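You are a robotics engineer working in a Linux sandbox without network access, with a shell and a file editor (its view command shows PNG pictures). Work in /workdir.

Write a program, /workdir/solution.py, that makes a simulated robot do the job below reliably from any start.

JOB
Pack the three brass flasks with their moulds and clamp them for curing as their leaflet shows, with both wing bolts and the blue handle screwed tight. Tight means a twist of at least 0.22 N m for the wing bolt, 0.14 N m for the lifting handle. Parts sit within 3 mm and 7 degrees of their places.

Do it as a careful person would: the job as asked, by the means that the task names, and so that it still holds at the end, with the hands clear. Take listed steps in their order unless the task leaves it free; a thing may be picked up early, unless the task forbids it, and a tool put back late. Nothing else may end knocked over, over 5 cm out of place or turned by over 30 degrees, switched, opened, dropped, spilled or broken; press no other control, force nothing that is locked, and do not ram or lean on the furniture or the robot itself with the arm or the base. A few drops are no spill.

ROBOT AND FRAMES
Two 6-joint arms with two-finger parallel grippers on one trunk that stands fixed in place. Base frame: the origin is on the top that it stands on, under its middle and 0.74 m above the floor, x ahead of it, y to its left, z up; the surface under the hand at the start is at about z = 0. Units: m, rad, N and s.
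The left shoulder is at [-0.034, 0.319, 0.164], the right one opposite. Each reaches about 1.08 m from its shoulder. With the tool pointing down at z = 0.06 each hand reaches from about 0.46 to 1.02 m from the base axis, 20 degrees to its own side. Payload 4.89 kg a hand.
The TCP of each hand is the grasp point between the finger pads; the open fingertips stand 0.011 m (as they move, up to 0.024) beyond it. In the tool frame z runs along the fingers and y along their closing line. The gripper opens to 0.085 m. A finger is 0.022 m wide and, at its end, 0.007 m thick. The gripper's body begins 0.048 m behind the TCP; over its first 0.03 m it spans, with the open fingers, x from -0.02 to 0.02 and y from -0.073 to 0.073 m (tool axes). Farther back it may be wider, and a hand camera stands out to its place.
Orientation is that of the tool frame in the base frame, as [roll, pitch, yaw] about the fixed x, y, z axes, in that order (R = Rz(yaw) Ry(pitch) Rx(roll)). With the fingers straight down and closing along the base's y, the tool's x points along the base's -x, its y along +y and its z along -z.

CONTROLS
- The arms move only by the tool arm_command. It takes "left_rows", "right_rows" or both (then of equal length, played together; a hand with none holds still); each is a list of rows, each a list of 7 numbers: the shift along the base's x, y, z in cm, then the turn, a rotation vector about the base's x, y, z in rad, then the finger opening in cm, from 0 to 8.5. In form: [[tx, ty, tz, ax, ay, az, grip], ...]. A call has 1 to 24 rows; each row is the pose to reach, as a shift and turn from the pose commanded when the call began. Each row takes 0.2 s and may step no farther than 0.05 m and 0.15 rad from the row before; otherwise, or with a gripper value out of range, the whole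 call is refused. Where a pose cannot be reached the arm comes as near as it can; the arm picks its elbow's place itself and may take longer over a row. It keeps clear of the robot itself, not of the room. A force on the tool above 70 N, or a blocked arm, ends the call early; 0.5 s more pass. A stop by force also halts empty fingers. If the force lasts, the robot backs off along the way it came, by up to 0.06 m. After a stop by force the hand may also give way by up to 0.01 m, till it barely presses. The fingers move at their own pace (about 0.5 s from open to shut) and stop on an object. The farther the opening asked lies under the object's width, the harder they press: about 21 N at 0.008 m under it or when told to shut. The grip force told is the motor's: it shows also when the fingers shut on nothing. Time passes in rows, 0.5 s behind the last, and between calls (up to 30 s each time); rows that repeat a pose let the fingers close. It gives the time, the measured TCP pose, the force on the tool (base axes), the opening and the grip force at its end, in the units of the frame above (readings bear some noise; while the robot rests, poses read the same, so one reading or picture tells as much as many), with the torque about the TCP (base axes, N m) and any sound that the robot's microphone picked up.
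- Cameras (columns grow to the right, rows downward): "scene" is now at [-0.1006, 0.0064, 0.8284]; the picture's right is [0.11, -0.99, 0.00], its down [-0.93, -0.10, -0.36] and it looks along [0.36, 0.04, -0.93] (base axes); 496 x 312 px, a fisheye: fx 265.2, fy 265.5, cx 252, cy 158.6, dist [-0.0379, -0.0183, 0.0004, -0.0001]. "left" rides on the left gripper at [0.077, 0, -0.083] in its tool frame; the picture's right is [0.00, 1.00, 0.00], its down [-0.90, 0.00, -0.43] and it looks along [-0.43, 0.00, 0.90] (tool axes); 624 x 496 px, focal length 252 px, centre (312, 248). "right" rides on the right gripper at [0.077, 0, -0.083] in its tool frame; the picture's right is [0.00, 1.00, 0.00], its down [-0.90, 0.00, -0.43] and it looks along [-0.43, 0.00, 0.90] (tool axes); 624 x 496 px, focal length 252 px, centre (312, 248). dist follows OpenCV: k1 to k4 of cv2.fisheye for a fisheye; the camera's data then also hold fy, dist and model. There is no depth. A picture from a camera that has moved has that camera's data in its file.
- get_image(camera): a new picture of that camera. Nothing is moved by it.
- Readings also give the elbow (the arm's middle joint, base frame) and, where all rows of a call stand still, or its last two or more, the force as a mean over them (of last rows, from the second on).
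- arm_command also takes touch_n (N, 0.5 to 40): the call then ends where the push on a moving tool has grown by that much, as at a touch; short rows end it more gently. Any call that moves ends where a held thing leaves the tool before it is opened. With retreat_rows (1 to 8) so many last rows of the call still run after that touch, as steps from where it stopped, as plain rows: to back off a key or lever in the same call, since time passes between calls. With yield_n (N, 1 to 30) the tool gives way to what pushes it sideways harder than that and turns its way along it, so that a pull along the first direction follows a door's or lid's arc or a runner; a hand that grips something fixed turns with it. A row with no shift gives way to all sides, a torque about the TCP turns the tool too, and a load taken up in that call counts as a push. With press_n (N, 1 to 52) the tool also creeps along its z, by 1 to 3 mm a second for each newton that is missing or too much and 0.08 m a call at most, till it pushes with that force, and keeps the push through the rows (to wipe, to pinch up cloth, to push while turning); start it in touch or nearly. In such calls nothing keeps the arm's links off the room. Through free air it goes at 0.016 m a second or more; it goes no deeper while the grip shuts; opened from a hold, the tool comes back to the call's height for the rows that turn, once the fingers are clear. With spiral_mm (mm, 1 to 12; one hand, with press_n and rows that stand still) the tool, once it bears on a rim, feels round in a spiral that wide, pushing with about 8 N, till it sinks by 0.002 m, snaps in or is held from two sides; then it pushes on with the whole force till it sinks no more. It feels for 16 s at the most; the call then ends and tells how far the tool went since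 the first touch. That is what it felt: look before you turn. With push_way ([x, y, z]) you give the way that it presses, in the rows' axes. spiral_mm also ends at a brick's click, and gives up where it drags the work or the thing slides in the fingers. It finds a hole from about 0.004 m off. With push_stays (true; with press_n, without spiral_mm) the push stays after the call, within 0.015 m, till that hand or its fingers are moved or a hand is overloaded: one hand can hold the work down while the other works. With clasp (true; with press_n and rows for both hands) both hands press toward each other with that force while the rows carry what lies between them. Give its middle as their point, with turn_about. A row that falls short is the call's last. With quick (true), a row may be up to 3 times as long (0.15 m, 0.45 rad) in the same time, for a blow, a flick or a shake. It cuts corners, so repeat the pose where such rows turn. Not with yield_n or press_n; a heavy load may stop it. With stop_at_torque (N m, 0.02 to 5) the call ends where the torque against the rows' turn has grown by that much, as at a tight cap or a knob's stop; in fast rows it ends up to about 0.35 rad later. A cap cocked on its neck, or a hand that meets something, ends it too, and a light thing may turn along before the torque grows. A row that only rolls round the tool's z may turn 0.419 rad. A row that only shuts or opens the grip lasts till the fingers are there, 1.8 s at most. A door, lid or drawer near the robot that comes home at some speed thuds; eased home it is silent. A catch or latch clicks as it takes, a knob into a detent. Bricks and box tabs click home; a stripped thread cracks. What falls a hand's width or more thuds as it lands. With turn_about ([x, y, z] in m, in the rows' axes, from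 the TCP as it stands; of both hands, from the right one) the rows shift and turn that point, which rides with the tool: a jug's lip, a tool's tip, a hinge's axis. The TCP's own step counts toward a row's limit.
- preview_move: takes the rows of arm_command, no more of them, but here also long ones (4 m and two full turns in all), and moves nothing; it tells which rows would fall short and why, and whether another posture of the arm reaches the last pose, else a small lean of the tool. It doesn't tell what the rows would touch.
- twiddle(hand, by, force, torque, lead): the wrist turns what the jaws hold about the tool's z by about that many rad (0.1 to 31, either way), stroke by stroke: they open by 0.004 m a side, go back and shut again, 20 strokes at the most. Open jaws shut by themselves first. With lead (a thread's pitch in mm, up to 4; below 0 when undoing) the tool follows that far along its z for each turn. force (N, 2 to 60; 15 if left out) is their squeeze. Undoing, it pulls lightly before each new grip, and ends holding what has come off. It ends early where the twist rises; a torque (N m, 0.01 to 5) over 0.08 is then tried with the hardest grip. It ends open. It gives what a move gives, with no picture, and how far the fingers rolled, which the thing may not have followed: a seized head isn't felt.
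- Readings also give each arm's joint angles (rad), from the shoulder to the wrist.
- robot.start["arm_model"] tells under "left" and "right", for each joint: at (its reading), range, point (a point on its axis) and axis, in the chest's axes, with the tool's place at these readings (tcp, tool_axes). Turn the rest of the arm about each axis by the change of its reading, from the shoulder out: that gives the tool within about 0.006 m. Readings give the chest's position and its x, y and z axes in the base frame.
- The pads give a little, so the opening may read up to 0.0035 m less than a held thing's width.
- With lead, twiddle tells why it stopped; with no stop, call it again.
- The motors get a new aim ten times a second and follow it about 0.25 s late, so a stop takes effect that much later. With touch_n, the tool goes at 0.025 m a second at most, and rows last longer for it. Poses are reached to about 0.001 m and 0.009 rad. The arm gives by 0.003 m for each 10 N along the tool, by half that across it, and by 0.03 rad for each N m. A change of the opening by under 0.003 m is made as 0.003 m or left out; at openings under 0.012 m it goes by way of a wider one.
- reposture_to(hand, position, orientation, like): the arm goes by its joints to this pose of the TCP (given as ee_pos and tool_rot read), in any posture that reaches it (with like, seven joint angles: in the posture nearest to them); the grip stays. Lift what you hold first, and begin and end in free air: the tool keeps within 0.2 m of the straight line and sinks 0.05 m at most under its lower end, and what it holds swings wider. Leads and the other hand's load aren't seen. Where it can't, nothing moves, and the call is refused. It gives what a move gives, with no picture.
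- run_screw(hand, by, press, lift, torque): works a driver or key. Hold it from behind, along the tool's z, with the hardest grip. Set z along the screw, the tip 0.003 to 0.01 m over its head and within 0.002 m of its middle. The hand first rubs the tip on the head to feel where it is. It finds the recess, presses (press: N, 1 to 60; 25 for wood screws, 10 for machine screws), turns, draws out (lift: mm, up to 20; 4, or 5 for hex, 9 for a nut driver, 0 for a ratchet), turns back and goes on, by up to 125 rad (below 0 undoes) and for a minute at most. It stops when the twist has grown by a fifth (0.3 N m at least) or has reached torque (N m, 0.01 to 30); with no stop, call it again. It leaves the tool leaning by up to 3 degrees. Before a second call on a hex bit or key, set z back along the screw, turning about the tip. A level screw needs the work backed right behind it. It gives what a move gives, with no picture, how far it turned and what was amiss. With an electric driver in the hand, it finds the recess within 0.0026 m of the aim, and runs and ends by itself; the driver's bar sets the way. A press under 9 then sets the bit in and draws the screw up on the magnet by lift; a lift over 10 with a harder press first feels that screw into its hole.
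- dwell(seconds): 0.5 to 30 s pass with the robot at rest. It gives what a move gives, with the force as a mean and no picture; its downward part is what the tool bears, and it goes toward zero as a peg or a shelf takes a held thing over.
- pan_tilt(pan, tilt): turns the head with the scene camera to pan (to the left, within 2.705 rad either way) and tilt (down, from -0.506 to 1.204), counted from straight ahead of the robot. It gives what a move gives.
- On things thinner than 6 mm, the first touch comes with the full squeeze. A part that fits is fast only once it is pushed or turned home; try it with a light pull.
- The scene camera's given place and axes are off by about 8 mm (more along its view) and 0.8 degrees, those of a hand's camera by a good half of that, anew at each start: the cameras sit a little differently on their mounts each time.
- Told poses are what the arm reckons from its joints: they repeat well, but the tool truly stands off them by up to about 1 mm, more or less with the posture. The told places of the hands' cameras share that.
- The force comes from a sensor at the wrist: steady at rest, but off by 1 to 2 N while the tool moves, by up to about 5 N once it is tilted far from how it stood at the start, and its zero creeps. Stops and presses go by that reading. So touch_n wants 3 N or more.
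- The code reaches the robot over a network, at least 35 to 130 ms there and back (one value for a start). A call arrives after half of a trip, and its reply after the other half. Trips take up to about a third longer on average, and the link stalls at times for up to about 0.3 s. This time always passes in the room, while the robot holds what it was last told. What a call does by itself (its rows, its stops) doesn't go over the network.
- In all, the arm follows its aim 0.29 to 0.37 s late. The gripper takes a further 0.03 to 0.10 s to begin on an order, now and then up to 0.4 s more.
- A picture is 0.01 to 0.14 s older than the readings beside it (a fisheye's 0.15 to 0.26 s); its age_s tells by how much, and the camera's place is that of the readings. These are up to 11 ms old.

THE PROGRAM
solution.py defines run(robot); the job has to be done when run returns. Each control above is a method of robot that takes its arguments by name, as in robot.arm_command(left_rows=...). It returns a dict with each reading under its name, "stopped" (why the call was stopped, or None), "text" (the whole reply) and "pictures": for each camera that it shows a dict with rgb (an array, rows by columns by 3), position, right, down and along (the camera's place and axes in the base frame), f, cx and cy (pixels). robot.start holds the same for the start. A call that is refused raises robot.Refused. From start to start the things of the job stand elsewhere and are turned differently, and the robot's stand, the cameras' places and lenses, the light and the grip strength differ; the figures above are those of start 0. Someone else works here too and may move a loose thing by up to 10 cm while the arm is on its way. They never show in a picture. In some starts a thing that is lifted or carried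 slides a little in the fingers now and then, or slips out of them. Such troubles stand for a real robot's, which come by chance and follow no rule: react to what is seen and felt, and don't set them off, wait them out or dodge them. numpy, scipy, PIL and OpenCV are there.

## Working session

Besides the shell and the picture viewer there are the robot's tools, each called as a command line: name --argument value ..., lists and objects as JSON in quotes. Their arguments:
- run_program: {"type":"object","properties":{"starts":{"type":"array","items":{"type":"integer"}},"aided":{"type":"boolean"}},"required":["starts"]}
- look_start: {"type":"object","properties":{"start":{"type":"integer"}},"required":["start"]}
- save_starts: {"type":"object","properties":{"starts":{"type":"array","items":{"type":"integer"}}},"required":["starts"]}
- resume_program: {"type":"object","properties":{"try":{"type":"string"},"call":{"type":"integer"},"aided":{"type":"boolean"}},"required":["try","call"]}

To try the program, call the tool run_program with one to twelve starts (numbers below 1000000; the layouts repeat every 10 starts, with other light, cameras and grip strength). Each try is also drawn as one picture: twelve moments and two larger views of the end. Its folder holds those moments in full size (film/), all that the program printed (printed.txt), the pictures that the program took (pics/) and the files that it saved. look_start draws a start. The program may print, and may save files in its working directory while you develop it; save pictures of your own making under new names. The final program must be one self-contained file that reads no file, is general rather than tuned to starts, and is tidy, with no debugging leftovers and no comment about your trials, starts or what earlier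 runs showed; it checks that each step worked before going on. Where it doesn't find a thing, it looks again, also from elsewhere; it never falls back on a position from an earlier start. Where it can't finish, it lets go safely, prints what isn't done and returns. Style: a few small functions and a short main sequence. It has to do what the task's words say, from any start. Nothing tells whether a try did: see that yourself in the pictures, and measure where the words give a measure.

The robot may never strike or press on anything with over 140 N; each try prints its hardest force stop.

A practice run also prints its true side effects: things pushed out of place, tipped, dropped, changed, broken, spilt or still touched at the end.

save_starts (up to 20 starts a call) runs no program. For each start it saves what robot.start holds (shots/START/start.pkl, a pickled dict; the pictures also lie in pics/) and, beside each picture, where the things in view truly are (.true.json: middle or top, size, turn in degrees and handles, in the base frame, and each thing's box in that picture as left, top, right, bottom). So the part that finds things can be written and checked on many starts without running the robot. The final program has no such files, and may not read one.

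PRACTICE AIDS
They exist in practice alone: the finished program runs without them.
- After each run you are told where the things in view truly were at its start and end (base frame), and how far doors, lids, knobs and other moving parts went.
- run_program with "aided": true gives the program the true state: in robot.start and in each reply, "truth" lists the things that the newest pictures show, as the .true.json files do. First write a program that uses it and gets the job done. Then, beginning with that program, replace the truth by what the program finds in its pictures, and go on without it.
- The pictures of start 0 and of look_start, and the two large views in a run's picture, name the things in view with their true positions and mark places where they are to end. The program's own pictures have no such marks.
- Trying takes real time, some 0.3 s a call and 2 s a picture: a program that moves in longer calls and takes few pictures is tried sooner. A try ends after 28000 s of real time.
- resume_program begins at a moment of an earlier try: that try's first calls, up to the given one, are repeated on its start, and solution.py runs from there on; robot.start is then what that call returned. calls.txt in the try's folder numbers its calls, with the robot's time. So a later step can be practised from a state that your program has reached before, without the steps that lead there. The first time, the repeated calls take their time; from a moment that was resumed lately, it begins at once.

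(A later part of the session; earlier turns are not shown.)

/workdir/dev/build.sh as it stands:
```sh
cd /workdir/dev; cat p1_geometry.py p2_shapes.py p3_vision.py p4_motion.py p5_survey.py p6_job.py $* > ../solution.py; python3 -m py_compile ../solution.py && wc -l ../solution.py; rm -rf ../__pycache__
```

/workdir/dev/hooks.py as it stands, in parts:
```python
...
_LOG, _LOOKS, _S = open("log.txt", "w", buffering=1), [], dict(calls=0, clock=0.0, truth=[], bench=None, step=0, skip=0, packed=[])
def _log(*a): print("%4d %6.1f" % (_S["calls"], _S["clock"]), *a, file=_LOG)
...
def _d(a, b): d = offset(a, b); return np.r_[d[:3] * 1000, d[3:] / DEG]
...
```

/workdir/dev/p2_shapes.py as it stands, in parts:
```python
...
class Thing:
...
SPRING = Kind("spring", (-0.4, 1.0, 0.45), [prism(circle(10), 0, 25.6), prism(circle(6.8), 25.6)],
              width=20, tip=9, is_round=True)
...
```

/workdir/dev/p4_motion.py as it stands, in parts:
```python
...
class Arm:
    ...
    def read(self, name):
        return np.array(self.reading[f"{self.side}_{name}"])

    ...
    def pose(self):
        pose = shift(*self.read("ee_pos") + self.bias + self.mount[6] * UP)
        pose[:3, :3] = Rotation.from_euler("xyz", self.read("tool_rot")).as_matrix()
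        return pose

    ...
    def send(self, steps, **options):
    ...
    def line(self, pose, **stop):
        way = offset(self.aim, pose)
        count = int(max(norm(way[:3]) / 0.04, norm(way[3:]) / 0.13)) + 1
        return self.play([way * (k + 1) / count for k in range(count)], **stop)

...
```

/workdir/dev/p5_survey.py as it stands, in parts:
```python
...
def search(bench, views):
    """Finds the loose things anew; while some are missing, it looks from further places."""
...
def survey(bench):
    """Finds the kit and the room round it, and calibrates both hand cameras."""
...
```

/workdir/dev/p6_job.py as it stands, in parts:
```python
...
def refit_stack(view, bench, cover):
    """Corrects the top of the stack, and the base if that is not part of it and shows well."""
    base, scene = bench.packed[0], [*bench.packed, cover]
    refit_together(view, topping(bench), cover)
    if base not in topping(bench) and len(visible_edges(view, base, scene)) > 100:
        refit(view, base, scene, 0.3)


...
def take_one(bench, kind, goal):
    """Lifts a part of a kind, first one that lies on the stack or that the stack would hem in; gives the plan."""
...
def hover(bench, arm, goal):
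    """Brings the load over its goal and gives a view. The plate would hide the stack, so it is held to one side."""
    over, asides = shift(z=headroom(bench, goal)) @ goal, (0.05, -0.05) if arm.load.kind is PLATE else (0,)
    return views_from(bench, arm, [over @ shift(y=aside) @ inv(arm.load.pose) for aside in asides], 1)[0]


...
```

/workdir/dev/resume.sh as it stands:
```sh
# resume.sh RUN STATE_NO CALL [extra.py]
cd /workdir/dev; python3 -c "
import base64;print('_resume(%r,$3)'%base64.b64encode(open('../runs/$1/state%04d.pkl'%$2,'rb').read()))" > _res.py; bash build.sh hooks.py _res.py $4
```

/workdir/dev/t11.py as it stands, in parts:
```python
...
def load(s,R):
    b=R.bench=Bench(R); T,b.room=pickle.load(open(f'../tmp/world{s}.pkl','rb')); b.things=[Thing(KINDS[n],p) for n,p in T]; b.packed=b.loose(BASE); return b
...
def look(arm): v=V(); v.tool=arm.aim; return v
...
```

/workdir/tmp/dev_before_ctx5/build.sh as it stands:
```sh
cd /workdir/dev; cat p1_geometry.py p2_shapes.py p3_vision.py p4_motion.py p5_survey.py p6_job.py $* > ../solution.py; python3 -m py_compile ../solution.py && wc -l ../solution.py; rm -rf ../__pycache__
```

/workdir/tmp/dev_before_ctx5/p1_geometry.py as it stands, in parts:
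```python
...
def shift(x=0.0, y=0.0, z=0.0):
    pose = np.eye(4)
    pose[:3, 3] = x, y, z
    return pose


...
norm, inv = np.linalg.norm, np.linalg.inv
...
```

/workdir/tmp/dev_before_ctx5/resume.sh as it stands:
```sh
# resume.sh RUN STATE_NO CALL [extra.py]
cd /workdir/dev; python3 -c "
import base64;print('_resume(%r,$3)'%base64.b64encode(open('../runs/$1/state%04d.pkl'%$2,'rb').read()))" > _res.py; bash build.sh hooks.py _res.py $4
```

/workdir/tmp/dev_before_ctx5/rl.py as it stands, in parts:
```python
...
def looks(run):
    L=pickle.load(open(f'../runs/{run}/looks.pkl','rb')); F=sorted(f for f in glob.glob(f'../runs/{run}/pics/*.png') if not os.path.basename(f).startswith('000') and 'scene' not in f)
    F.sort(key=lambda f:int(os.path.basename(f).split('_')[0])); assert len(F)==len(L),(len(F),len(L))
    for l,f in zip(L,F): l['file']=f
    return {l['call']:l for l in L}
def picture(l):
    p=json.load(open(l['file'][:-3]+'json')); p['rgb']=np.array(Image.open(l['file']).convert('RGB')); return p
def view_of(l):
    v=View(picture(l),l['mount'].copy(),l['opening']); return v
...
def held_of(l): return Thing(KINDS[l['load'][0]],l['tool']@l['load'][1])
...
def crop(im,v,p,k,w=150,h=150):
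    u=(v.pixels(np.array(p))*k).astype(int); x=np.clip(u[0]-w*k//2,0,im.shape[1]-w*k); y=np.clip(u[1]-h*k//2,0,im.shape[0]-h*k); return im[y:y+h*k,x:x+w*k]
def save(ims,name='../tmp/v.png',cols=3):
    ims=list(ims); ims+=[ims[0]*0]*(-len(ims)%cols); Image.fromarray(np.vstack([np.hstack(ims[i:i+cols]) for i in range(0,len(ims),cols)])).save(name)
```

```bash
cd /workdir/runs; for s in 8 10 14 16 17 19 13 5; do echo "#### $s"; sed -n '/== spring/,/== handle p/p' 026_start$s/log.txt | grep -v "refit base\|refit pressure" | cut -c1-200 | head -20; done
```

```text
#### 8
 261  473.4 == spring pressure plate 14 -60
 263  477.2 refit spring s 0.69 moved [-0.4  0.3  0.6] err [-0.2  0.8 -0.2] yaw 7.0 tilt 0
 267  483.8 take spring left cost 0.2 tilt -0 aside 0 w 0.0203 g 29.3
 269  487.0 sight_load spring s 0.42/0.70 slid [-1.8  0.2  0.5  0.1 12.5] (free [-1.8  0.5 12.5]) err [-0.3  0.  -0.1] yaw 10.6 tilt 0
 271  491.3 set_down left True miss [ 0.1 -0.1  8.7 -0.2  0.  -0. ] F [-0.7 -0.1  1.5]
 274  493.9 refit spring 0.4 s 0.61 moved [-0.4 -0.7 -0.2] err [ 0.1 -0.3 -1. ] yaw 9.4 tilt 0
 274  493.9 install spring pressure plate 14 -60 on carrier [ 1.2 59.7 -0.2] on base [ 0.6 59.2 -0.3]
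 274  493.9 == spring pressure plate 14 60
 276  496.8 refit spring s 0.69 moved [-0.1  0.4  0.6] err [ 0.3  1.4 -0.2] yaw -7.2 tilt 0
 280  503.5 take spring left cost 0.1 tilt -0 aside 0 w 0.0207 g 29.9
 282  506.8 sight_load spring s 0.66/0.77 slid [-2.7  0.6  1.6  0.  25.3] (free [-2.7  1.6 25.3]) err [ 1.1 -1.7  0.3] yaw -7.2 tilt 0
 284  511.4 set_down left False miss [-0.1  0.  10.7  0.2  0.1  0.2] F [-0.6  0.5  2.7]
 287  514.1 sight_load spring s 0.74/0.78 slid [ 0. -0.  0.  0.  0.] (free [ -0.9 -10.2   3.8]) err [ 0.3 -2.1  1.3] yaw -8.2 tilt 25
 289  518.0 set_down left False miss [-0.2  0.3 10.1  0.2  0.1  0.3] F [-0.6  0.3  2.9]
 292  520.7 sight_load spring s 0.74/0.76 slid [ 0.1 -0.  -0.  -0.   0. ] (free [ -4.4 -13.9   2.6]) err [ 0.3 -2.   1. ] yaw -7.7 tilt 25
 294  524.7 set_down left False miss [ 0.5 -0.1 11.  -0.   0.1  0.2] F [-0.8 -0.4  1.6]
 297  527.4 sight_load spring s 0.73/0.77 slid [-0.1 -0.  -0.   0.   0. ] (free [ -5.  -12.9   4.4]) err [-0.1 -2.4  1.1] yaw -9.2 tilt 23
 299  531.3 set_down left False miss [ 0.1 -0.3  9.9 -0.   0.1 -0. ] F [-0.5  0.4  2.6]
 302  534.0 sight_load spring s 0.69/0.75 slid [ 0.  0. -0.  0.  0.] (free [-7.4 -5.5 14.5]) err [-0.  -2.1  0.5] yaw -9.2 tilt 23
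 304  538.0 set_down left True miss [-0.1  0.   9.2 -0.  -0.   0. ] F [-0.3  0.2  1.4]
#### 10
 247  460.2 == spring pressure plate 14 -60
 249  465.0 refit spring s 0.66 moved [-0.4 -0.2 -0.5] err [-0.3  0.2 -0.2] yaw -16.7 tilt 0
 253  471.8 take spring left cost 0.5 tilt -0 aside 0 w 0.0200 g 34.6
 255  475.5 sight_load spring s 0.53/0.77 slid [-1.6  0.1  1.1  0.1 11.3] (free [-1.6  1.1 11.3]) err [0.5 0.1 1.3] yaw -16.9 tilt 0
 257  479.8 set_down left True miss [ 0.4 -0.   9.4 -0.1 -0.2  0.2] F [-0.1  0.   1.6]
 260  482.5 refit spring 0.4 s 0.59 moved [ 0.3 -0.7 -2.3] err [-0.1  0.4 -1. ] yaw -24.6 tilt 0
 260  482.5 install spring pressure plate 14 -60 on carrier [ -4.4 -60.4 -92.4] on base [ -5.2 -60.1  88.4]
 260  482.5 == spring pressure plate 14 60
 262  486.0 refit spring s 0.67 moved [-0.8 -0.1  0.3] err [-0.9  0.2 -0.2] yaw -26.5 tilt 0
 266  493.3 take spring left cost 0.1 tilt -0 aside 0 w 0.0197 g 34.4
 268  496.0 sight_load spring s 0.55/0.72 slid [-3.3  0.  -2.1  0.1 17.8] (free [-3.3 -2.1 17.8]) err [ 0.1  0.  -3.2] yaw -23.1 tilt 0
 270  500.6 set_down left True miss [-0.6 -0.1  6.  -0.3  0.2 -0.1] F [-0.4 -0.5  1.3]
 273  503.2 refit spring 0.4 s 0.51 moved [ 0.5 -0.3 -0.6] err [-0.  -0.6 -1. ] yaw -21.8 tilt 0
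 273  503.2 install spring pressure plate 14 60 on carrier [  4.8  59.8 -90.3] on base [ 3.6 59.2 89.9]
 273  503.2 == handle pressure plate 11.8
#### 14
 245  423.5 == spring pressure plate 14 -60
 247  429.5 refit spring s 0.72 moved [0.1 0.2 0.2] err [-0.1  0.1 -0.2] yaw -41.9 tilt 0
 251  435.9 take spring left cost 1.5 tilt 8 aside 0 w 0.0207 g 32.9
 253  439.9 sight_load spring s 0.62/0.70 slid [ 0.  -0.1 -0.  -0.   0. ] (free [-2.5 -0.9  4.9]) err [-0.1  0.2 -0.3] yaw -41.8 tilt 0
 255  444.1 set_down left True miss [-0.2 -0.1  0.9  0.   0.1  0. ] F [ 0.6 -0.9  1.1]
 258  446.7 refit spring 0.4 s 0.59 moved [-0.1  0.6  1.8] err [ 0.2  1.4 -1. ] yaw -40.5 tilt 0
 258  446.7 install spring pressure plate 14 -60 on carrier [ -1.8 -59.7 152.3] on base [ -1.2 -59.1 -28.4]
 258  446.7 == spring pressure plate 14 60
 260  450.0 refit spring s 0.78 moved [-0.1  0.4 -0.7] err [ 0.1  0.3 -0.2] yaw -27.9 tilt 0
 264  457.1 take spring left cost 0.1 tilt -0 aside 0 w 0.0190 g 40.8
 266  459.9 sight_load spring s 0.56/0.72 slid [-4.7 -0.2 -1.2 -0.1 14.3] (free [-4.7 -1.2 14.3]) err [ 0.3  0.8 -1.9] yaw -22.6 tilt 0
 268  464.0 set_down left True miss [ 0.4 -0.9  7.3 -0.2 -0.2 -0. ] F [0.3 1.2 0.4]
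 269  465.1    ! left  ['heard: thud'] [0.2, 1.6, -0.3]
 271  466.6 refit  spring  0.4 FAILED the spring is not where it should be
 271  466.6 install  spring pressure plate 14 60 FAILED the spring is not where it should be
 285  487.4 recognise 6 views, missing []
 288  496.4 refit  spring  FAILED the spring is not where it should be
 288  496.4 take  spring  FAILED the spring is not where it should be
 288  496.4 install  spring pressure plate 14 60 FAILED the spring is not where it should be
 303  517.6 recognise 6 views, missing ['handle']
#### 16
 269  538.2 == spring pressure plate 14 -60
 271  541.5 refit spring s 0.67 moved [-0.8  0.  -0.2] err [-0.4 -0.7 -0.2] yaw -3.6 tilt 0
 275  547.7 take spring left cost 0.7 tilt 8 aside 0 w 0.0208 g 31.3
 277  550.9 sight_load spring s 0.57/0.72 slid [-2.1 -0.   0.8 -0.  14.1] (free [-2.1  0.8 14.1]) err [-0.4  0.4  0.7] yaw -3.3 tilt 0
 278  552.4    ! left  ['left hand out of reach, approached as far as the arm can: row 2 (row 2: joint 3 at its end (1 is at the shoulder); short by 0.007 m and 0.14 rad)'] [-0.8, -0.3, -0.6]
 278  552.4    play failed: the left arm fell short miss [-1.3  5.4  4.7 -7.8 -1.6  0.1] F [-0.8 -0.3 -0.6] at [ 296.4 -420.   239.6] q [1.14, 1.15, 0.06, 1.24, 1.57, -0.24] 
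 278  552.4 set_down  left  FAILED the left arm fell short
 278  552.4 install  spring pressure plate 14 -60 FAILED the left arm fell short
 283  561.7 put_back left 
 297  580.2 recognise 6 views, missing []
 299  587.5 refit spring s 0.66 moved [-0.9  0.4 -0.6] err [ 0.2 -0.9 -0.2] yaw 2.3 tilt 0
 303  593.9 take spring left cost 0.8 tilt 8 aside 0 w 0.0208 g 32.2
 305  596.9 sight_load spring s 0.42/0.68 slid [-3.  -0.1 -0.3 -0.1 10.2] (free [-3.  -0.3 10.2]) err [ 0.8 -1.4 -0.9] yaw 2.5 tilt 0
 306  598.4    ! left  ['left hand out of reach, approached as far as the arm can: row 2 (row 2: joint 3 at its end (1 is at the shoulder); short by 0.003 m and 0.087 rad)'] [-0.2, -1.1, -0.2]
 306  598.4    play failed: the left arm fell short miss [-1.8  1.   2.8 -1.7 -4.  -0.2] F [-0.2 -1.1 -0.2] at [ 296.9 -419.1  239.2] q [1.15, 1.15, 0.06, 1.24, 1.59, 0.81] 
 306  598.4 set_down  left  FAILED the left arm fell short
 306  598.4 install  spring pressure plate 14 -60 FAILED the left arm fell short
 311  607.4 put_back left 
 326  627.0 recognise 6 views, missing []
 328  634.6 refit spring s 0.61 moved [-0.9  0.3 -0.7] err [ 0.2 -0.3 -0.2] yaw 1.6 tilt 0
#### 17
 259  492.6 == spring pressure plate 14 -60
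 261  495.7 refit spring s 0.71 moved [-0.9 -0.3 -1.8] err [-0.2  0.8 -0.2] yaw -31.1 tilt 0
 265  502.8 take spring left cost 0.2 tilt -0 aside 0 w 0.0200 g 31.0
 267  505.9 sight_load spring s 0.46/0.68 slid [-4.2  0.3 -2.   0.1  6.5] (free [-4.2 -2.   6.5]) err [ 0.5 -1.8 -2.4] yaw -29.6 tilt 0
 269  510.1 set_down left True miss [ 0.5 -0.4  4.6 -0.  -0.   0. ] F [0.  0.4 2.7]
 272  512.6 refit  spring  0.4 FAILED the spring is not where it should be
 272  512.6 install  spring pressure plate 14 -60 FAILED the spring is not where it should be
 286  531.0 recognise 6 views, missing ['spring']
 294  548.2 recognise 10 views, missing ['spring']
 302  567.5 recognise 14 views, missing ['spring']
 317  609.7 recognise 18 views, missing ['spring']
 328  640.0 recognise 22 views, missing ['spring']
 342  666.2 recognise 6 views, missing ['spring']
 350  683.4 recognise 10 views, missing ['spring']
 359  704.3 recognise 14 views, missing ['spring']
 374  747.8 recognise 18 views, missing ['spring']
 386  779.2 recognise 22 views, missing ['spring']
 401  807.0 recognise 6 views, missing []
 403  815.8 refit spring s 0.62 moved [-1.1 -0.6 -1.6] err [ 0.3  1.3 -0.2] yaw -10.4 tilt 0
 407  822.2 take spring left cost 0.1 tilt -0 aside 0 w 0.0205 g 24.1
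#### 19
 222  371.8 == spring pressure plate 14 -60
 225  376.0 refit spring s 0.61 moved [-0.6 -0.1  0.4] err [ 0.7 -0.3 -0.2] yaw -23.3 tilt 0
 229  382.8 take spring left cost 0.1 tilt -0 aside 0 w 0.0197 g 21.9
 231  385.9 sight_load spring s 0.42/0.70 slid [-7.   0.1 -9.   0.  27.9] (free [-7.  -9.  27.9]) err [ -0.3  -1.3 -10.2] yaw -23.4 tilt 0
 233  390.8 set_down left True miss [-0.2  0.4  0.6  0.  -0.2 -0.2] F [ 0. -2.  0.]
 236  393.2 refit spring 0.4 s 0.54 moved [ 0.1  1.5 -0.3] err [ 1.   2.2 -1. ] yaw -17.4 tilt 0
 236  393.2 install spring pressure plate 14 -60 on carrier [ -9.7 -58.6  -0.4] on base [  -8.8  -56.5 -177.5]
 236  393.2 == spring pressure plate 14 60
 238  396.6 refit spring s 0.69 moved [-0.9 -0.3 -0.9] err [ 0.6 -1.2 -0.2] yaw -2.3 tilt 0
 242  402.8 take spring left cost 0.2 tilt -0 aside 0 w 0.0209 g 18.6
 244  405.6 sight_load spring s 0.54/0.72 slid [-5.7  0.3 -8.3  0.  28.2] (free [-5.7 -8.3 28.2]) err [ -0.3  -0.9 -10.5] yaw -2.1 tilt 0
 246  410.5 set_down left True miss [ 0.3  0.1 -0.3  0.1 -0.2  0.1] F [ 0.  -2.1 -1.4]
 249  413.0 refit  spring  0.4 FAILED the spring is not where it should be
 249  413.0 install  spring pressure plate 14 60 FAILED the spring is not where it should be
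 264  431.8 recognise 6 views, missing ['spring']
 273  450.2 recognise 10 views, missing []
 273  450.2 install spring pressure plate 14 60 on carrier [ 9.  59.7  0.4] on base [  9.3  59.3 179.4]
 273  450.2 == handle pressure plate 11.8
#### 13
 240  442.1 == spring pressure plate 14 -60
 243  446.7 refit spring s 0.75 moved [0.3 0.6 0.3] err [ 0.7  0.8 -0.2] yaw -1.9 tilt 0
 247  453.3 take spring left cost 0.0 tilt -0 aside 0 w 0.0208 g 38.7
 249  456.1 sight_load spring s 0.48/0.69 slid [-5.4  0.6 -6.3  0.1 17.1] (free [-5.4 -6.3 17.1]) err [ 0.8  2.3 -6.5] yaw -2.5 tilt 0
 251  460.9 set_down left True miss [ 0.2  0.4  1.7  0.3 -0.   0.1] F [-0.4 -0.7  0.3]
 254  463.9 refit spring 0.4 s 0.62 moved [-0.2 -0.8 -0.5] err [ 0.8 -0.4 -1. ] yaw -1.0 tilt 0
 254  463.9 install spring pressure plate 14 -60 on carrier [ 2.5 59.8 -0.4] on base [ 2.4 58.7 -0.1]
 254  463.9 == spring pressure plate 14 60
 257  468.2 refit spring s 0.74 moved [ 0.5  0.4 -0.9] err [ 0.9  0.1 -0.2] yaw -9.4 tilt 0
 261  474.8 take spring left cost 0.1 tilt -0 aside 0 w 0.0208 g 34.0
 263  478.2 sight_load spring s 0.59/0.67 slid [ 0.3  0.2  0.  -0.   0. ] (free [-7.4 -6.1 14.2]) err [ 0.8 -0.2  0.1] yaw -9.6 tilt 0
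 265  482.4 set_down left True miss [ 0.   0.   7.2 -0.  -0.2 -0.1] F [-1.  -0.3  1.6]
 268  485.0 refit spring 0.4 s 0.66 moved [-0.3  0.5  0.2] err [-0.4 -2.2 -4. ] yaw -13.3 tilt 21
 268  485.0 install spring pressure plate 14 60 on carrier [ -2.7 -59.7   0.1] on base [ -2.2 -59.9  -0. ]
 268  485.0 == handle pressure plate 11.8
#### 5
 287  497.6 == spring pressure plate 14 -60
 289  501.0 refit spring s 0.79 moved [-0.5  0.2  1. ] err [ 0.7 -0.8 -0.2] yaw -4.1 tilt 0
 293  507.4 take spring left cost 0.1 tilt -0 aside 0 w 0.0209 g 30.9
 295  510.7 sight_load spring s 0.58/0.71 slid [-1.3  0.1  1.6  0.1  9.8] (free [-1.3  1.6  9.8]) err [-0.   0.6  1.4] yaw -4.7 tilt 0
 297  514.9 set_down left True miss [ 0.4 -0.5  8.5 -0.1 -0.1  0. ] F [-1.  -0.4  0.4]
 300  517.5 refit spring 0.4 s 0.73 moved [0.1 0.3 1.2] err [ 0.2 -0.5 -1. ] yaw -7.5 tilt 0
 300  517.5 install spring pressure plate 14 -60 on carrier [  3.6 -60.5   1.1] on base [   3.5  -59.8 -179.1]
 300  517.5 == spring pressure plate 14 60
 302  521.5 refit spring s 0.81 moved [-0.4 -0.1 -0.8] err [ 0.6 -0.8 -0.2] yaw -18.8 tilt 0
 306  527.9 take spring left cost 0.3 tilt -0 aside 0 w 0.0194 g 34.0
 308  531.1 sight_load spring s 0.62/0.78 slid [-3.   0.1 -1.3 -0.   5.9] (free [-3.  -1.3  5.9]) err [ 1.4 -1.8 -1.6] yaw -24.5 tilt 0
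 310  535.1 set_down left True miss [-0.  -0.4  6.4  0.1 -0.   0. ] F [-0.6 -0.3  1.3]
 313  537.7 refit spring 0.4 s 0.59 moved [-0.5 -0.4  1.2] err [ 0.5 -1.3 -1. ] yaw -23.3 tilt 0
 313  537.7 install spring pressure plate 14 60 on carrier [-4.1 59.4 61.2] on base [  -4.6   59.5 -119. ]
 313  537.7 == handle pressure plate 11.8
```

```bash
cd /workdir/dev; grep -n "def draw(" -A10 *.py | head -14 | cut -c1-220; cat > t38.py <<'EOF'
from rl import *
ims=[]
for run,c in (('026_start11',227),('026_start11',241),('026_start19',231),('026_start8',282),('026_start8',287),('026_start14',253)):
    L=looks(run); l=L[c]; v=view_of(l); h=held_of(l)
    im=cv2.resize(picture(l)['rgb'],None,fx=4,fy=4,interpolation=cv2.INTER_CUBIC)
    ims.append(crop(im,v,h.place,4,110,150))
save(ims,cols=3)
EOF
python3 t38.py
```

```text
lib.py:16:def draw(view,things,scene=(),k=2):
lib.py-17-    im=np.clip(np.exp(np.dstack([view.colours[...,0]+view.colours[...,1]/2.4+view.colours[...,2]/3.6,view.colours[...,0]-view.colours[...,2]/1.8,view.colours[...,0]-view.colours[...,1]/2.4+view.colours[...,2]/3
lib.py-18-    im=cv2.resize(im,None,fx=k,fy=k,interpolation=cv2.INTER_CUBIC)
lib.py-19-    for t in things:
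lib.py-20-        ix=visible_edges(view,t,scene)
lib.py-21-        if len(ix):
lib.py-22-            for u in view.pixels(apply(t.pose,t.kind.points[ix])): 
lib.py-23-                x,y=int(round((u[0]+.5)*k-.5)),int(round((u[1]+.5)*k-.5)); im[y:y+2,x:x+2]=(255,0,255)
lib.py-24-    return im
```

View /workdir/tmp/v.png

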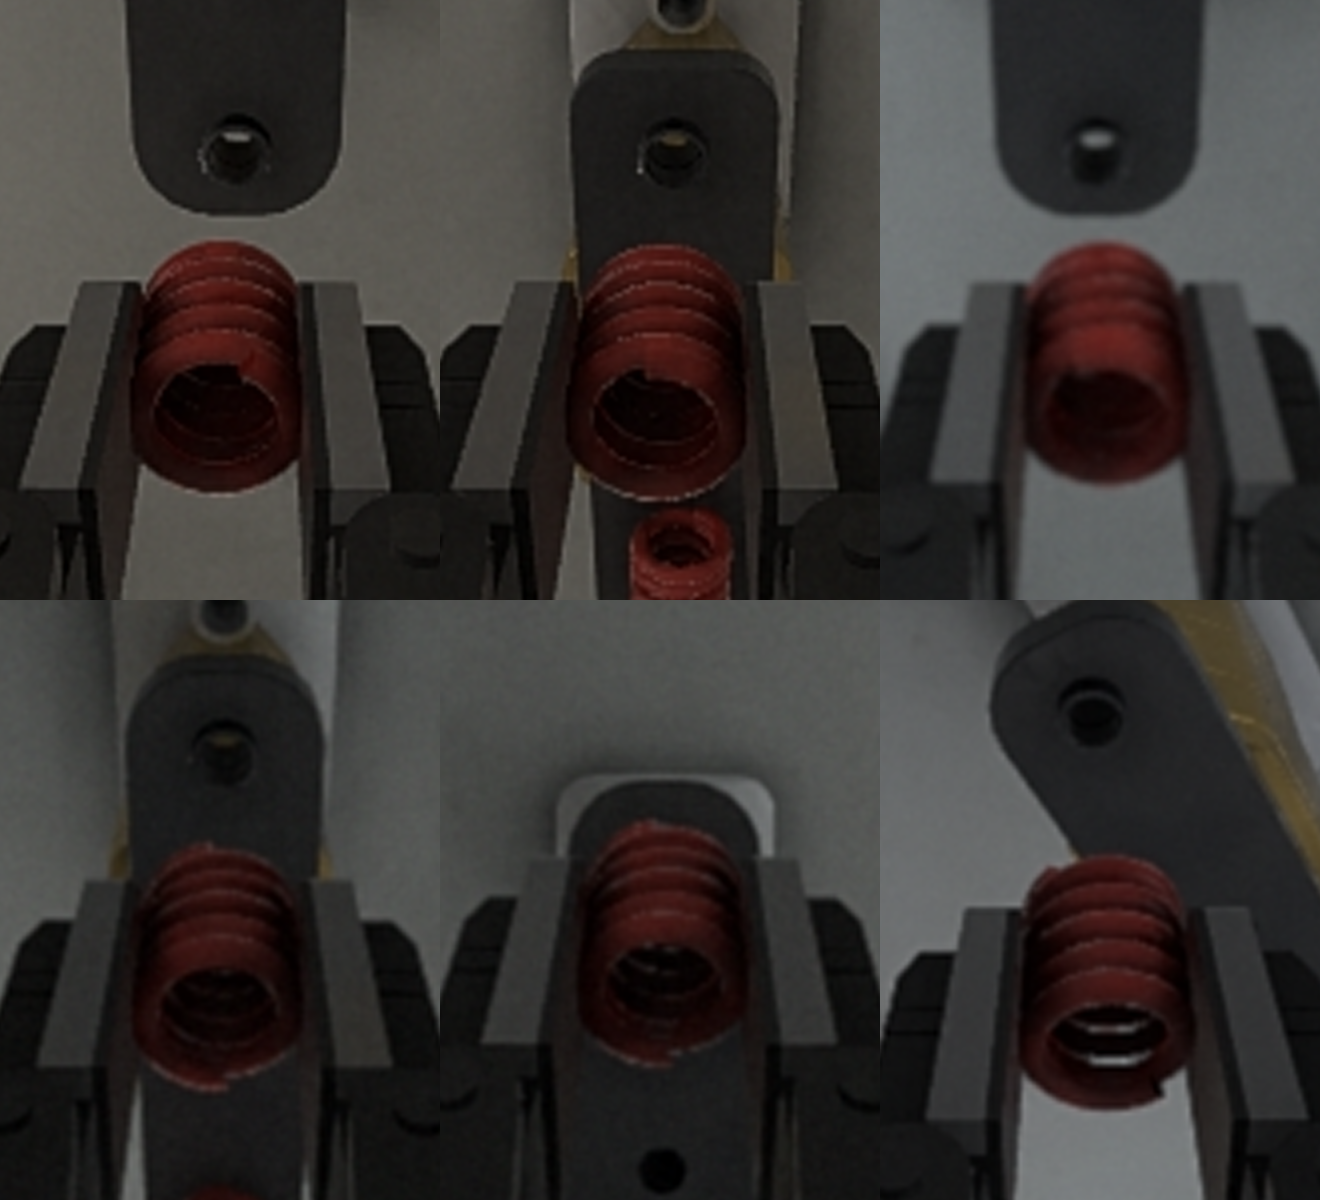

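```bash
cd /workdir/dev; ls ../runs/026_start18/state*; cat > x8.py <<'EOF'

def _tr(*names): return " ".join("%s %s/%s/%s" % (t["name"].split()[-1], np.array(t["centre"]) * 1000, t["yaw"], t["tilt"]) for t in _S["truth"] if any(n in t["name"] for n in names) and t["centre"][2] > .1)
def pack_and_clamp(b):
    survey(b); plate = b.packed[-1]
    seat = functools.partial(seat_for, plate, 14, -60, b.packed[0])
    plan = take_one(b, SPRING, seat()); arm = plan.arm
    for aside in [(0, 0), (0, 0), (.0015, 0), (0, .0015), (-.0015, 0), (0, -.0015), (.002, .002), (-.002, -.002), (0, 0)]:
        view = hover(b, arm, seat() @ plan.end_spin); refit_stack(view, b, Thing(SPRING, view.tool @ arm.load.pose)); _log(_tr("spring", "plate"))
        above = arm.aim; pose = seat() @ plan.end_spin @ shift(*aside) @ inv(arm.load.pose)
        arm.line(shift(z=.012) @ pose); arm.line(shift(z=-.006) @ pose, touch_n=4)
        _log("aside", aside, "touch", _d(seat() @ plan.end_spin, arm.pose @ arm.load.pose), arm.read("force"))
        if arm.pose[2, 3] - pose[2, 3] > .003:
            arm.send([np.zeros(6)] * 2, press_n=4, spiral_mm=3, push_way=[0, 0, -1]); arm.aim = arm.pose
            _log("   spiral", _d(seat() @ plan.end_spin, arm.pose @ arm.load.pose), arm.read("force"), arm.reading["stopped"])
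        arm.look(); _log("     ", _tr("spring", "plate"))
        arm.line(shift(z=above[2, 3] - arm.aim[2, 3]) @ arm.aim)
EOF
bash resume.sh 026_start18 223 222 x8.py
```

```text
../runs/026_start18/state0040.pkl
../runs/026_start18/state0056.pkl
../runs/026_start18/state0069.pkl
../runs/026_start18/state0083.pkl
../runs/026_start18/state0096.pkl
../runs/026_start18/state0109.pkl
../runs/026_start18/state0123.pkl
../runs/026_start18/state0137.pkl
../runs/026_start18/state0151.pkl
../runs/026_start18/state0166.pkl
../runs/026_start18/state0180.pkl
../runs/026_start18/state0195.pkl
../runs/026_start18/state0208.pkl
../runs/026_start18/state0223.pkl
../runs/026_start18/state0236.pkl
../runs/026_start18/state0250.pkl
../runs/026_start18/state0265.pkl
../runs/026_start18/state0346.pkl
../runs/026_start18/state0370.pkl
../runs/026_start18/state0391.pkl
../runs/026_start18/state0494.pkl
../runs/026_start18/state0580.pkl
1476 ../solution.py
```

resume_program --try "026_start18" --call 222 --aided true

```text
start 18: the program ran to its end; ended at 506 s after 67 calls; force stops 0; side effects: fk spring0 is still touched; picture: runs/027_start18/film.png
truly, at the start (base frame, m): flask clamp base middle [0.312, -0.159, 0.031], turned -91.0 degrees; lower flask half middle [0.142, -0.046, 0.015], turned -100.0 degrees; bridge mould middle [0.419, 0.046, 0.013], turned -84.0 degrees; upper flask half middle [0.191, -0.273, 0.009], turned -60.0 degrees; flask lid middle [0.266, -0.429, 0.006], turned -92.0 degrees; lower flask half middle [0.22, -0.022, 0.015], turned -99.0 degrees; bridge mould middle [0.41, 0.134, 0.013], turned -77.0 degrees; upper flask half middle [0.325, -0.297, 0.009], turned -86.0 degrees; flask lid middle [0.405, -0.405, 0.006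], turned -98.0 degrees; lower flask half middle [0.396, -0.05, 0.015], turned -89.0 degrees; bridge mould middle [0.22, 0.085, 0.013], turned -68.0 degrees; upper flask half middle [0.472, -0.063, 0.009], turned -87.0 degrees; flask lid middle [0.48, -0.214, 0.006], turned -82.0 degrees; pressure plate middle [0.4, -0.188, 0.01], turned -96.0 degrees; clamp spring middle [0.501, 0.013, 0.013], turned -79.0 degrees; clamp spring middle [0.488, 0.099, 0.013], turned -100.0 degrees
truly, at the end (base frame, m): flask clamp base middle [0.312, -0.159, 0.031], turned -91.0 degrees; lower flask half middle [0.312, -0.16, 0.026], turned -91.0 degrees; upper flask half middle [0.312, -0.16, 0.039], turned -91.0 degrees; flask lid middle [0.314, -0.159, 0.137], turned -94.0 degrees; lower flask half middle [0.313, -0.16, 0.069], turned -92.0 degrees; upper flask half middle [0.312, -0.16, 0.082], turned -91.0 degrees; flask lid middle [0.313, -0.159, 0.051], turned -91.0 degrees; lower flask half middle [0.313, -0.159, 0.112], turned -92.0 degrees; upper flask half middle [0.313, -0.158, 0.125], turned -92.0 degrees; flask lid middle [0.313, -0.16, 0.094], turned -91.0 degrees; pressure plate middle [0.314, -0.16, 0.151], turned -98.0 degrees; clamp spring middle [0.306, -0.219, 0.221], turned -82.0 degrees; clamp spring middle [0.488, 0.099, 0.013], turned -100.0 degrees; wing bolt middle [0.495, -0.318, 0.081], turned -10.0 degrees; wing bolt middle [0.476, -0.42, 0.081], turned -10.0 degrees; lifting handle middle [0.488, -0.368, 0.056], turned -100.0 degrees
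Done.
```

```bash
cd /workdir/runs; grep -v "refit base" 027_start18/log.txt | cut -c1-330
```

```text
 224  392.6 refit spring s 0.71 moved [-0.8  0.  -0.1] err [-1.2  0.7 -0.2] yaw -8.7 tilt 0
 228  399.3 take spring left cost 0.1 tilt -0 aside 0 w 0.0207 g 30.4
 230  402.6 refit pressure plate 0.3 s 0.69 moved [-0.   0.6  0. ] 
 230  402.6 plate [ 313. -160.  151.]/-90.0/0 spring [ 312. -220.  222.]/-81.0/0
 232  405.3 aside (0, 0) touch [-0.2  0.3  0.8 -0.2 -0.1  0.1] [-0.5  1.1  0.7]
 233  405.3       plate [ 313. -160.  151.]/-91.0/0 spring [ 312. -219.  168.]/-81.0/0
 236  407.9 refit pressure plate 0.3 s 0.66 moved [ 0.   0.4 -0.4] 
 236  407.9 plate [ 313. -159.  151.]/-91.0/0 spring [ 312. -219.  222.]/-81.0/1
 238  410.6 aside (0, 0) touch [-0.3 -0.   1.2  0.   0.2 -0. ] [-0.4  1.1  0.7]
 239  410.6       plate [ 313. -159.  151.]/-91.0/0 spring [ 312. -219.  168.]/-81.0/0
 242  413.2 refit pressure plate 0.3 s 0.67 moved [-0.2  0.1 -0. ] 
 242  413.2 plate [ 313. -159.  151.]/-91.0/0 spring [ 312. -219.  222.]/-81.0/0
 244  415.6 aside (0.0015, 0) touch [ 0.1  1.9  7.1 -0.2 -0.2  0. ] [-0.7  1.3  1.3]
 245  420.9    ! left stopped in row 2 (left hand): it sank and bears again, or is held from two sides; the commanded pose is now the measured one ['the left tool went since the first touch: [-0.001, -0.0024, -0.006]'] [-0.8, 1.6, -1.0]
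 245  420.9    spiral [-0.9 -0.6  1.2 -0.1 -0.1  0. ] [-0.8  1.6 -1. ] stopped in row 2 (left hand): it sank and bears again, or is held from two sides; the commanded pose is now the measured one
 246  420.9       plate [ 312. -159.  151.]/-92.0/0 spring [ 311. -220.  168.]/-81.0/0
 249  423.6 refit pressure plate 0.3 s 0.69 moved [-0.4  0.2 -1. ] 
 249  423.6 plate [ 312. -159.  151.]/-92.0/0 spring [ 311. -219.  222.]/-81.0/0
 251  426.0 aside (0, 0.0015) touch [-1.3  0.2  7.1 -0.1 -0.1 -0. ] [-0.7  1.9  0.7]
 252  439.1    ! left stopped in row 2 (left hand): it sank and bears again, or is held from two sides; the commanded pose is now the measured one ['the left tool went since the first touch: [0.0004, -0.0003, -0.006]'] [-1.4, 1.6, 0.1]
 252  439.1    spiral [-0.8 -0.   0.9 -0.1  0.  -1. ] [-1.4  1.6  0.1] stopped in row 2 (left hand): it sank and bears again, or is held from two sides; the commanded pose is now the measured one
 253  439.1       plate [ 312. -159.  151.]/-93.0/0 spring [ 309. -219.  168.]/-83.0/0
 256  441.7 refit pressure plate 0.3 s 0.69 moved [ 0.1  0.  -0.7] 
 256  441.7 plate [ 312. -159.  151.]/-93.0/0 spring [ 310. -220.  222.]/-82.0/0
 258  444.2 aside (-0.0015, 0) touch [-0.7 -1.6  6.7 -0.2 -0.   0.1] [-0.7  0.1  0.5]
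 259  448.4    ! left stopped in row 2 (left hand): it sank and bears again, or is held from two sides; the commanded pose is now the measured one ['the left tool went since the first touch: [0.001, 0.0016, -0.0059]'] [0.1, 1.0, 0.2]
 259  448.4    spiral [ 0.5 -0.4  0.7 -0.2 -0.1  0.1] [0.1 1.  0.2] stopped in row 2 (left hand): it sank and bears again, or is held from two sides; the commanded pose is now the measured one
 260  448.4       plate [ 313. -159.  151.]/-93.0/0 spring [ 310. -219.  168.]/-82.0/0
 263  451.1 refit pressure plate 0.3 s 0.64 moved [ 0.7  0.4 -0.8] 
 263  451.1 plate [ 313. -159.  151.]/-93.0/0 spring [ 310. -219.  222.]/-82.0/0
 265  453.6 aside (0, -0.0015) touch [ 1.2 -0.1  6.8 -0.2 -0.1  0. ] [-0.4  1.1  0.5]
 266  457.4    ! left stopped in row 2 (left hand): it sank and bears again, or is held from two sides; the commanded pose is now the measured one ['the left tool went since the first touch: [0.0001, -0.0003, -0.006]'] [-0.3, 0.7, -0.4]
 266  457.4    spiral [ 1.  -0.4  0.8 -0.3  0.1  0. ] [-0.3  0.7 -0.4] stopped in row 2 (left hand): it sank and bears again, or is held from two sides; the commanded pose is now the measured one
 267  457.4       plate [ 313. -158.  151.]/-93.0/0 spring [ 310. -219.  168.]/-83.0/0
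 270  460.0 refit pressure plate 0.3 s 0.70 moved [0.1 0.9 0.4] 
 270  460.0 plate [ 313. -158.  151.]/-93.0/0 spring [ 309. -218.  222.]/-83.0/1
 272  462.5 aside (0.002, 0.002) touch [-1.7  2.1  7.4  0.1 -0.2  0.1] [0.  0.5 0.5]
 273  470.5    ! left stopped in row 2 (left hand): it sank and bears again, or is held from two sides; the commanded pose is now the measured one ['the left tool went since the first touch: [0.0004, -0.0024, -0.006]'] [-1.0, 0.3, 0.3]
 273  470.5    spiral [-1.5 -0.5  0.8 -0.2  0.   0.1] [-1.   0.3  0.3] stopped in row 2 (left hand): it sank and bears again, or is held from two sides; the commanded pose is now the measured one
 274  470.5       plate [ 312. -158.  151.]/-94.0/0 spring [ 308. -218.  168.]/-82.0/0
 277  473.1 refit pressure plate 0.3 s 0.69 moved [-0.5 -0.5 -1. ] 
 277  473.1 plate [ 312. -158.  151.]/-94.0/0 spring [ 310. -218.  222.]/-82.0/0
 279  475.6 aside (-0.002, -0.002) touch [ 2.2 -2.1  7.2 -0.2  0.  -0.1] [-0.3  0.3  0.5]
 280  481.8    ! left stopped in row 2 (left hand): it sank and bears again, or is held from two sides; the commanded pose is now the measured one ['the left tool went since the first touch: [-0.0017, 0.0028, -0.006]'] [-1.1, 0.4, 0.1]
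 280  481.8    spiral [ 0.7  0.7  1.  -0.2  0.  -0.1] [-1.1  0.4  0.1] stopped in row 2 (left hand): it sank and bears again, or is held from two sides; the commanded pose is now the measured one
 281  481.8       plate [ 312. -158.  151.]/-93.0/0 spring [ 309. -217.  168.]/-83.0/0
 284  484.4 refit pressure plate 0.3 s 0.67 moved [0.2 0.7 0.4] 
 284  484.4 plate [ 312. -158.  151.]/-94.0/0 spring [ 308. -218.  222.]/-83.0/0
 286  486.8 aside (0, 0) touch [-0.1  0.3  6.5 -0.2 -0.   0.1] [-0.2  0.4 -0.7]
 287  504.9    ! left  ['the left tool went since the first touch: [-0.0024, -0.0019, 0.0]'] [-0.9, -1.5, 5.0]
 287  504.9    spiral [-2.3 -2.   0.6 -0.4 -0.1  1.1] [-0.9 -1.5  5. ] None
 288  504.9       plate [ 314. -160.  151.]/-97.0/0 spring [ 307. -219.  168.]/-81.0/0
 289  506.1 end
```

```bash
cd /workdir/runs; for s in 5 8 10 11 12 13 14 15 16 17 18 19; do echo "#### $s"; grep -B1 -E "sight_load|sight_bolt" 026_start$s/log.txt | grep -v "spring\|^--\|refit" | python3 -c "
import sys,re
last=''
for l in sys.stdin:
    if ' take ' in l: last=re.search(r'tilt \S+',l).group(0)+' '+l.split()[-1]
    m=re.search(r'slid \[(.*?)\]',l)
    if m:
        v=[float(x) for x in m.group(1).split()]
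        t=re.search(r'tilt (\d+)',l)
        if abs(v[0])>1.5 or abs(v[2])>.3 or abs(v[4])>1 or t and int(t.group(1))>2: print(l.strip()[:170],'|',last)
    elif 'FAILED' in l or '!' in l or 'sight_bolt' in l: print(l.strip()[:170],'|',last)
"; grep -E "heard|left the|slid in|slipp" 026_start$s/log.txt | cut -c1-200; done
```

```text
#### 5
78  155.1 sight_load upper half s 0.61/0.72 slid [-0.2  0.  -1.  -0.1  0.5] (free [-0.2 -1.   0.5]) err [ 0.3 -0.4 -0.8] yaw 0.3 tilt 0 | tilt -0 37.2
93  180.8 sight_load  lid FAILED the lid has shifted in the fingers | tilt 16 37.4
123  236.2 sight_load  lid FAILED the lid has shifted in the fingers | tilt 16 37.7
152  291.4 sight_load lid s 0.41/0.73 slid [  2.7  -0.    0.3  -0.4 -18.4] (free [  2.7   0.3 -18.4]) err [-0.3 -1.1  0.5] yaw -0.0 tilt 18 | tilt 16 37.2
195  357.3 sight_load upper half s 0.62/0.73 slid [-1.1  0.  -1.7  0.   1.4] (free [-1.1 -1.7  1.4]) err [-0.1 -0.1 -1.8] yaw 0.3 tilt 0 | tilt -0 37.3
266  467.3 sight_load lid s 0.42/0.76 slid [ 0.5  0.  -3.3 -0.   0.6] (free [ 0.5 -3.3  0.6]) err [-0.1 -1.2 -0.8] yaw 0.4 tilt 0 | tilt -0 37.4
426  700.4 sight_bolt left s 0.83 change [ 1.4  3.5  0.1  1.3 -0.5  0.1] other right | tilt -0 29.7
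448  747.2 sight_bolt left s 0.87 change [-0.8  3.2  0.1  0.7  0.2 -0. ] other right | tilt -0 29.7
463  781.5 sight_bolt left s 0.88 change [ 0.2 -7.6 -0.  -2.9 -0.1  0. ] other right | tilt -0 29.7
476  811.6 sight_bolt left s 0.87 change [ 0.1 -7.6 -0.1 -3.  -0.1  0. ] other right | tilt -0 29.7
#### 8
165  313.6 sight_load lid s 0.40/0.74 slid [ 0.1  0.3 -3.8 -0.1  0.5] (free [ 0.1 -3.8  0.5]) err [-0.6 -0.1 -0.1] yaw 0.7 tilt 0 | tilt -0 30.1
417  720.8 sight_bolt left s 0.84 change [-0.3 -2.5  0.1 -1.2  0.2 -0.2] other right | tilt 8 23.0
438  768.7 sight_bolt left s 0.83 change [ 1.  -2.4 -0.  -0.2 -0.5 -0.2] other right | tilt 8 23.0
#### 10
101  217.8 sight_load upper half s 0.64/0.68 slid [-1.6  0.1 -0.   0.1  0. ] (free [-2.  -0.8 -0.5]) err [-0.  -1.4  0.2] yaw 0.1 tilt 0 | tilt 24 34.1
116  243.2 sight_load lid s 0.60/0.72 slid [-0.3  0.2  0.4  0.1  0.3] (free [-0.3  0.4  0.3]) err [-0.3 -0.8  0.5] yaw -0.3 tilt 0 | tilt 16 34.8
386  678.8 sight_bolt left s 0.81 change [ 0.8 -3.6 -0.  -1.3 -0.2 -0.1] other right | tilt 8 33.9
410  730.3 sight_bolt left s 0.92 change [ 0.3  2.2  0.   1.3 -0.2  0.1] other right | tilt 8 33.9
#### 11
129  233.6 sight_load upper half s 0.66/0.77 slid [-0.4 -0.1 -1.1  0.   1.2] (free [-0.4 -1.1  1.2]) err [-0.4  0.9 -0.7] yaw 0.0 tilt 0 | tilt -0 27.0
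357  576.8 sight_bolt left s 0.80 change [-0.1 -2.1 -0.  -0.6 -0.1 -0. ] other right | tilt -0 25.9
381  627.1 sight_bolt left s 0.64 change [ 0.6  1.7  0.   0.4 -0.2 -0. ] other right | tilt -0 25.9
#### 12
93  186.8 sight_load lid s 0.75/0.86 slid [-0.2  0.1 -0.8 -0.  -0.7] (free [-0.2 -0.8 -0.7]) err [ 0.9 -0.3  0.2] yaw -0.2 tilt 0 | tilt -32 37.8
 249  435.6    ! left  ['heard: thud'] [-0.5, 0.3, 0.1]
#### 13
380  661.7 sight_bolt left s 0.82 change [ 1.5 -3.5  0.  -1.4 -3.1  0.2] other right | tilt 8 25.6
#### 14
50  114.0 sight_load lower half s 0.55/0.65 slid [ 0.5  0.  -1.3 -0.   0.3] (free [ 0.5 -1.3  0.3]) err [-0.7 -0.3 -0.4] yaw -0.1 tilt 0 | tilt -0 40.4
78  156.8 sight_load upper half s 0.52/0.66 slid [-1.5 -0.1 -1.3 -0.   0.7] (free [-1.5 -1.3  0.7]) err [-0.4 -0.5 -0.6] yaw 0.0 tilt 1 | tilt 16 39.9
104  197.6 sight_load lower half s 0.40/0.64 slid [ 0.1 -0.  -5.3  0.   0.6] (free [ 0.1 -5.3  0.6]) err [-0.6 -0.   0.3] yaw 0.1 tilt 1 | tilt -0 39.7
118  222.5 sight_load blue mould s 0.40/0.77 slid [-0.5 -0.  -3.6 -0.  -0.1] (free [-0.5 -3.6 -0.1]) err [-0.6  1.4 -0.4] yaw -0.4 tilt 0 | tilt -0 39.9
 160  288.7    ! left stopped in row 5 (left hand): the held thing left the tool; the commanded pose is now the measured one [] [0.5, 0.3, -0.9]
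 269  465.1    ! left  ['heard: thud'] [0.2, 1.6, -0.3]
#### 15
62  132.2 sight_load yellow mould s 0.66/0.76 slid [-0.7  0.  -1.2 -0.2  0.5] (free [-0.7 -1.2  0.5]) err [ 0.5  0.5 -0.9] yaw 0.6 tilt 0 | tilt -0 22.8
91  178.8 sight_load  lid FAILED the lid has shifted in the fingers | tilt 16 22.6
120  233.2 sight_load  lid FAILED the lid has shifted in the fingers | tilt 16 18.5
149  287.6 sight_load  lid FAILED the lid has shifted in the fingers | tilt 16 18.4
179  343.0 sight_load lid s 0.32/0.48 slid [  8.2   0.6  -0.   -0.  -19.3] (free [  8.2  -0.  -19.3]) err [-0.8  4.3 -0.2] yaw -0.4 tilt 25 | tilt 16 18.6
194  365.3 sight_load lower half s 0.46/0.69 slid [ 0.2  0.2 -7.3  0.1  0.8] (free [ 0.2 -7.3  0.8]) err [ 0.5 -1.1 -0.3] yaw -0.3 tilt 0 | tilt -0 22.3
260  473.4 sight_load lower half s 0.46/0.70 slid [-0.5 -0.1 -6.7  0.1  0.5] (free [-0.5 -6.7  0.5]) err [-0.   0.3 -0.8] yaw 0.6 tilt 0 | tilt -0 22.9
265  480.9 sight_load lower half s 0.62/0.73 slid [ 0.5 -0.   0.3  0.  -2.2] (free [ 0.5  0.3 -2.2]) err [-0.2 -0.4 -1. ] yaw 0.3 tilt 2 | tilt -0 22.9
293  523.8 sight_load blue mould s 0.47/0.76 slid [ 0.1  0.  -3.5 -0.  -1.2] (free [ 0.1 -3.5 -1.2]) err [ 0.1 -0.4 -1.1] yaw -0.0 tilt 1 | tilt -0 22.9
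298  530.9 sight_load blue mould s 0.64/0.77 slid [ 0.4 -0.   0.1 -0.  -1.8] (free [ 0.4  0.1 -1.8]) err [ 0.6 -0.2 -0.2] yaw 0.4 tilt 2 | tilt -0 22.9
331  583.2 sight_load lid s 0.64/0.81 slid [-0.3  0.  -0.1 -0.1  2.1] (free [-0.3 -0.1  2.1]) err [ 0.  -1.   0.4] yaw -0.1 tilt 2 | tilt -0 22.5
350  610.8 sight_load lower half s 0.57/0.68 slid [-0.7  0.1 -1.   0.1  3.4] (free [-0.7 -1.   3.4]) err [ 0.9 -0.6 -0.8] yaw -0.2 tilt 2 | tilt -0 23.1
355  618.1 sight_load lower half s 0.51/0.65 slid [-0.6 -0.   0.4  0.2  1.7] (free [-0.6  0.4  1.7]) err [-0.  -1.8 -0.2] yaw -0.3 tilt 2 | tilt -0 23.1
401  689.1 sight_load lid s 0.63/0.80 slid [-0.4  0.  -0.3 -0.   2.2] (free [-0.4 -0.3  2.2]) err [ 0.2 -1.1 -0.1] yaw -0.3 tilt 2 | tilt -0 22.8
442  750.1 sight_load pressure plate s 0.48/0.75 slid [ 0.   0.  -4.2 -0.1  1.6] (free [ 0.  -4.2  1.6]) err [ 0.3  0.1 -0.9] yaw -0.2 tilt 3 | tilt -16 18.9
491  841.5 sight_load handle s 0.63/0.86 slid [-2.   0.  -0.5  0.1  2. ] (free [-2.  -0.5  2. ]) | tilt -0 20.8
596 1007.9 sight_bolt left s 0.87 change [ 1.   4.2  0.   1.7 -0.4  0. ] other right | tilt -0 20.8
638 1087.9 sight_bolt left s 0.87 change [ 0.6  4.8  0.1  1.5 -0.3  0. ] other right | tilt -0 20.8
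648 1110.7 sight_bolt left s 0.88 change [ 0.2 -1.7  0.1  0.  -0.1 -0. ] other right | tilt -0 20.8
 458  777.6    ! left  ['heard: thud'] [-0.2, 0.7, -0.3]
 609 1030.3    ! left stopped in row 5 (left hand): the held thing left the tool; the commanded pose is now the measured one [] [0.1, 1.5, -0.3]
#### 16
55  133.4 sight_load lower half s 0.54/0.65 slid [-1.  -0.1 -1.2 -0.1  0.5] (free [-1.  -1.2  0.5]) err [-0.8 -0.4 -0.7] yaw 0.4 tilt 0 | tilt -0 34.8
195  377.6 sight_load pink mould s 0.60/0.73 slid [ 0.4 -0.1  1.   0.  -0.3] (free [ 0.4  1.  -0.3]) err [-0.2 -0.6  0.7] yaw 0.5 tilt 0 | tilt -0 31.5
#### 17
81  169.1 sight_load upper half s 0.53/0.68 slid [-1.9  0.2 -1.8 -0.   1.3] (free [-1.9 -1.8  1.3]) err [ 0.7 -0.3 -1.5] yaw 0.6 tilt 0 | tilt 8 30.6
254  484.9 sight_load pressure plate s 0.53/0.67 slid [ 1.3  0.2 -1.5 -0.   0.3] (free [ 1.3 -1.5  0.3]) err [-0.3  2.  -1.2] yaw 0.4 tilt 0 | tilt -16 25.1
#### 18
51  117.2 sight_load lower half s 0.57/0.70 slid [-1.6  0.1 -1.3 -0.   0.2] (free [-1.6 -1.3  0.2]) err [-0.5  2.3 -1.5] yaw 0.5 tilt 0 | tilt 16 38.2
132  249.2 sight_load upper half s 0.58/0.75 slid [-0.8  0.1 -1.7 -0.1  1.1] (free [-0.8 -1.7  1.1]) err [-1.1  1.2 -1.5] yaw 0.5 tilt 0 | tilt -0 38.1
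363  606.6 sight_bolt left s 0.79 change [-0.9 -3.3  0.  -1.1  0.4 -0. ] other right | tilt 8 37.8
384  654.0 sight_bolt left s 0.74 change [-0.5  0.9  0.   0.4  0.1 -0.1] other right | tilt 8 37.8
 248  429.7    ! left  ['heard: thud'] [-0.9, 0.8, -0.9]
#### 19
92  176.1 sight_load lid s 0.67/0.84 slid [ 0.6 -0.  -1.4  0.  -1.6] (free [ 0.6 -1.4 -1.6]) err [ 0.3  0.3 -0.5] yaw 0.2 tilt 0 | tilt -40 21.9
394  623.5 sight_bolt left s 0.71 change [ 1.7  5.3  0.1  1.7 -2.3  0. ] other right | tilt 8 21.5
416  668.4 sight_bolt left s 0.69 change [-5.3  4.2  0.   1.1 -1.4  0. ] other right | tilt 8 21.5
429  694.2 sight_bolt left s 0.84 change [-0.5  0.1 -0.   0.2  0.2 -0. ] other right | tilt 8 21.5
442  720.3 sight_bolt left s 0.86 change [-0.3  0.6 -0.   0.2  0.   0. ] other right | tilt 8 21.5
454  745.1 sight_bolt left s 0.84 change [-0.   1.6  0.   0.3 -0.2  0. ] other right | tilt 8 21.5
467  771.4 sight_bolt left s 0.84 change [-0.8  0.1 -0.   0.5  0.7 -0. ] other right | tilt 8 21.5
479  796.1 sight_bolt left s 0.74 change [ 0.   0.6  0.   0.2 -0.1 -0. ] other right | tilt 8 21.5
```

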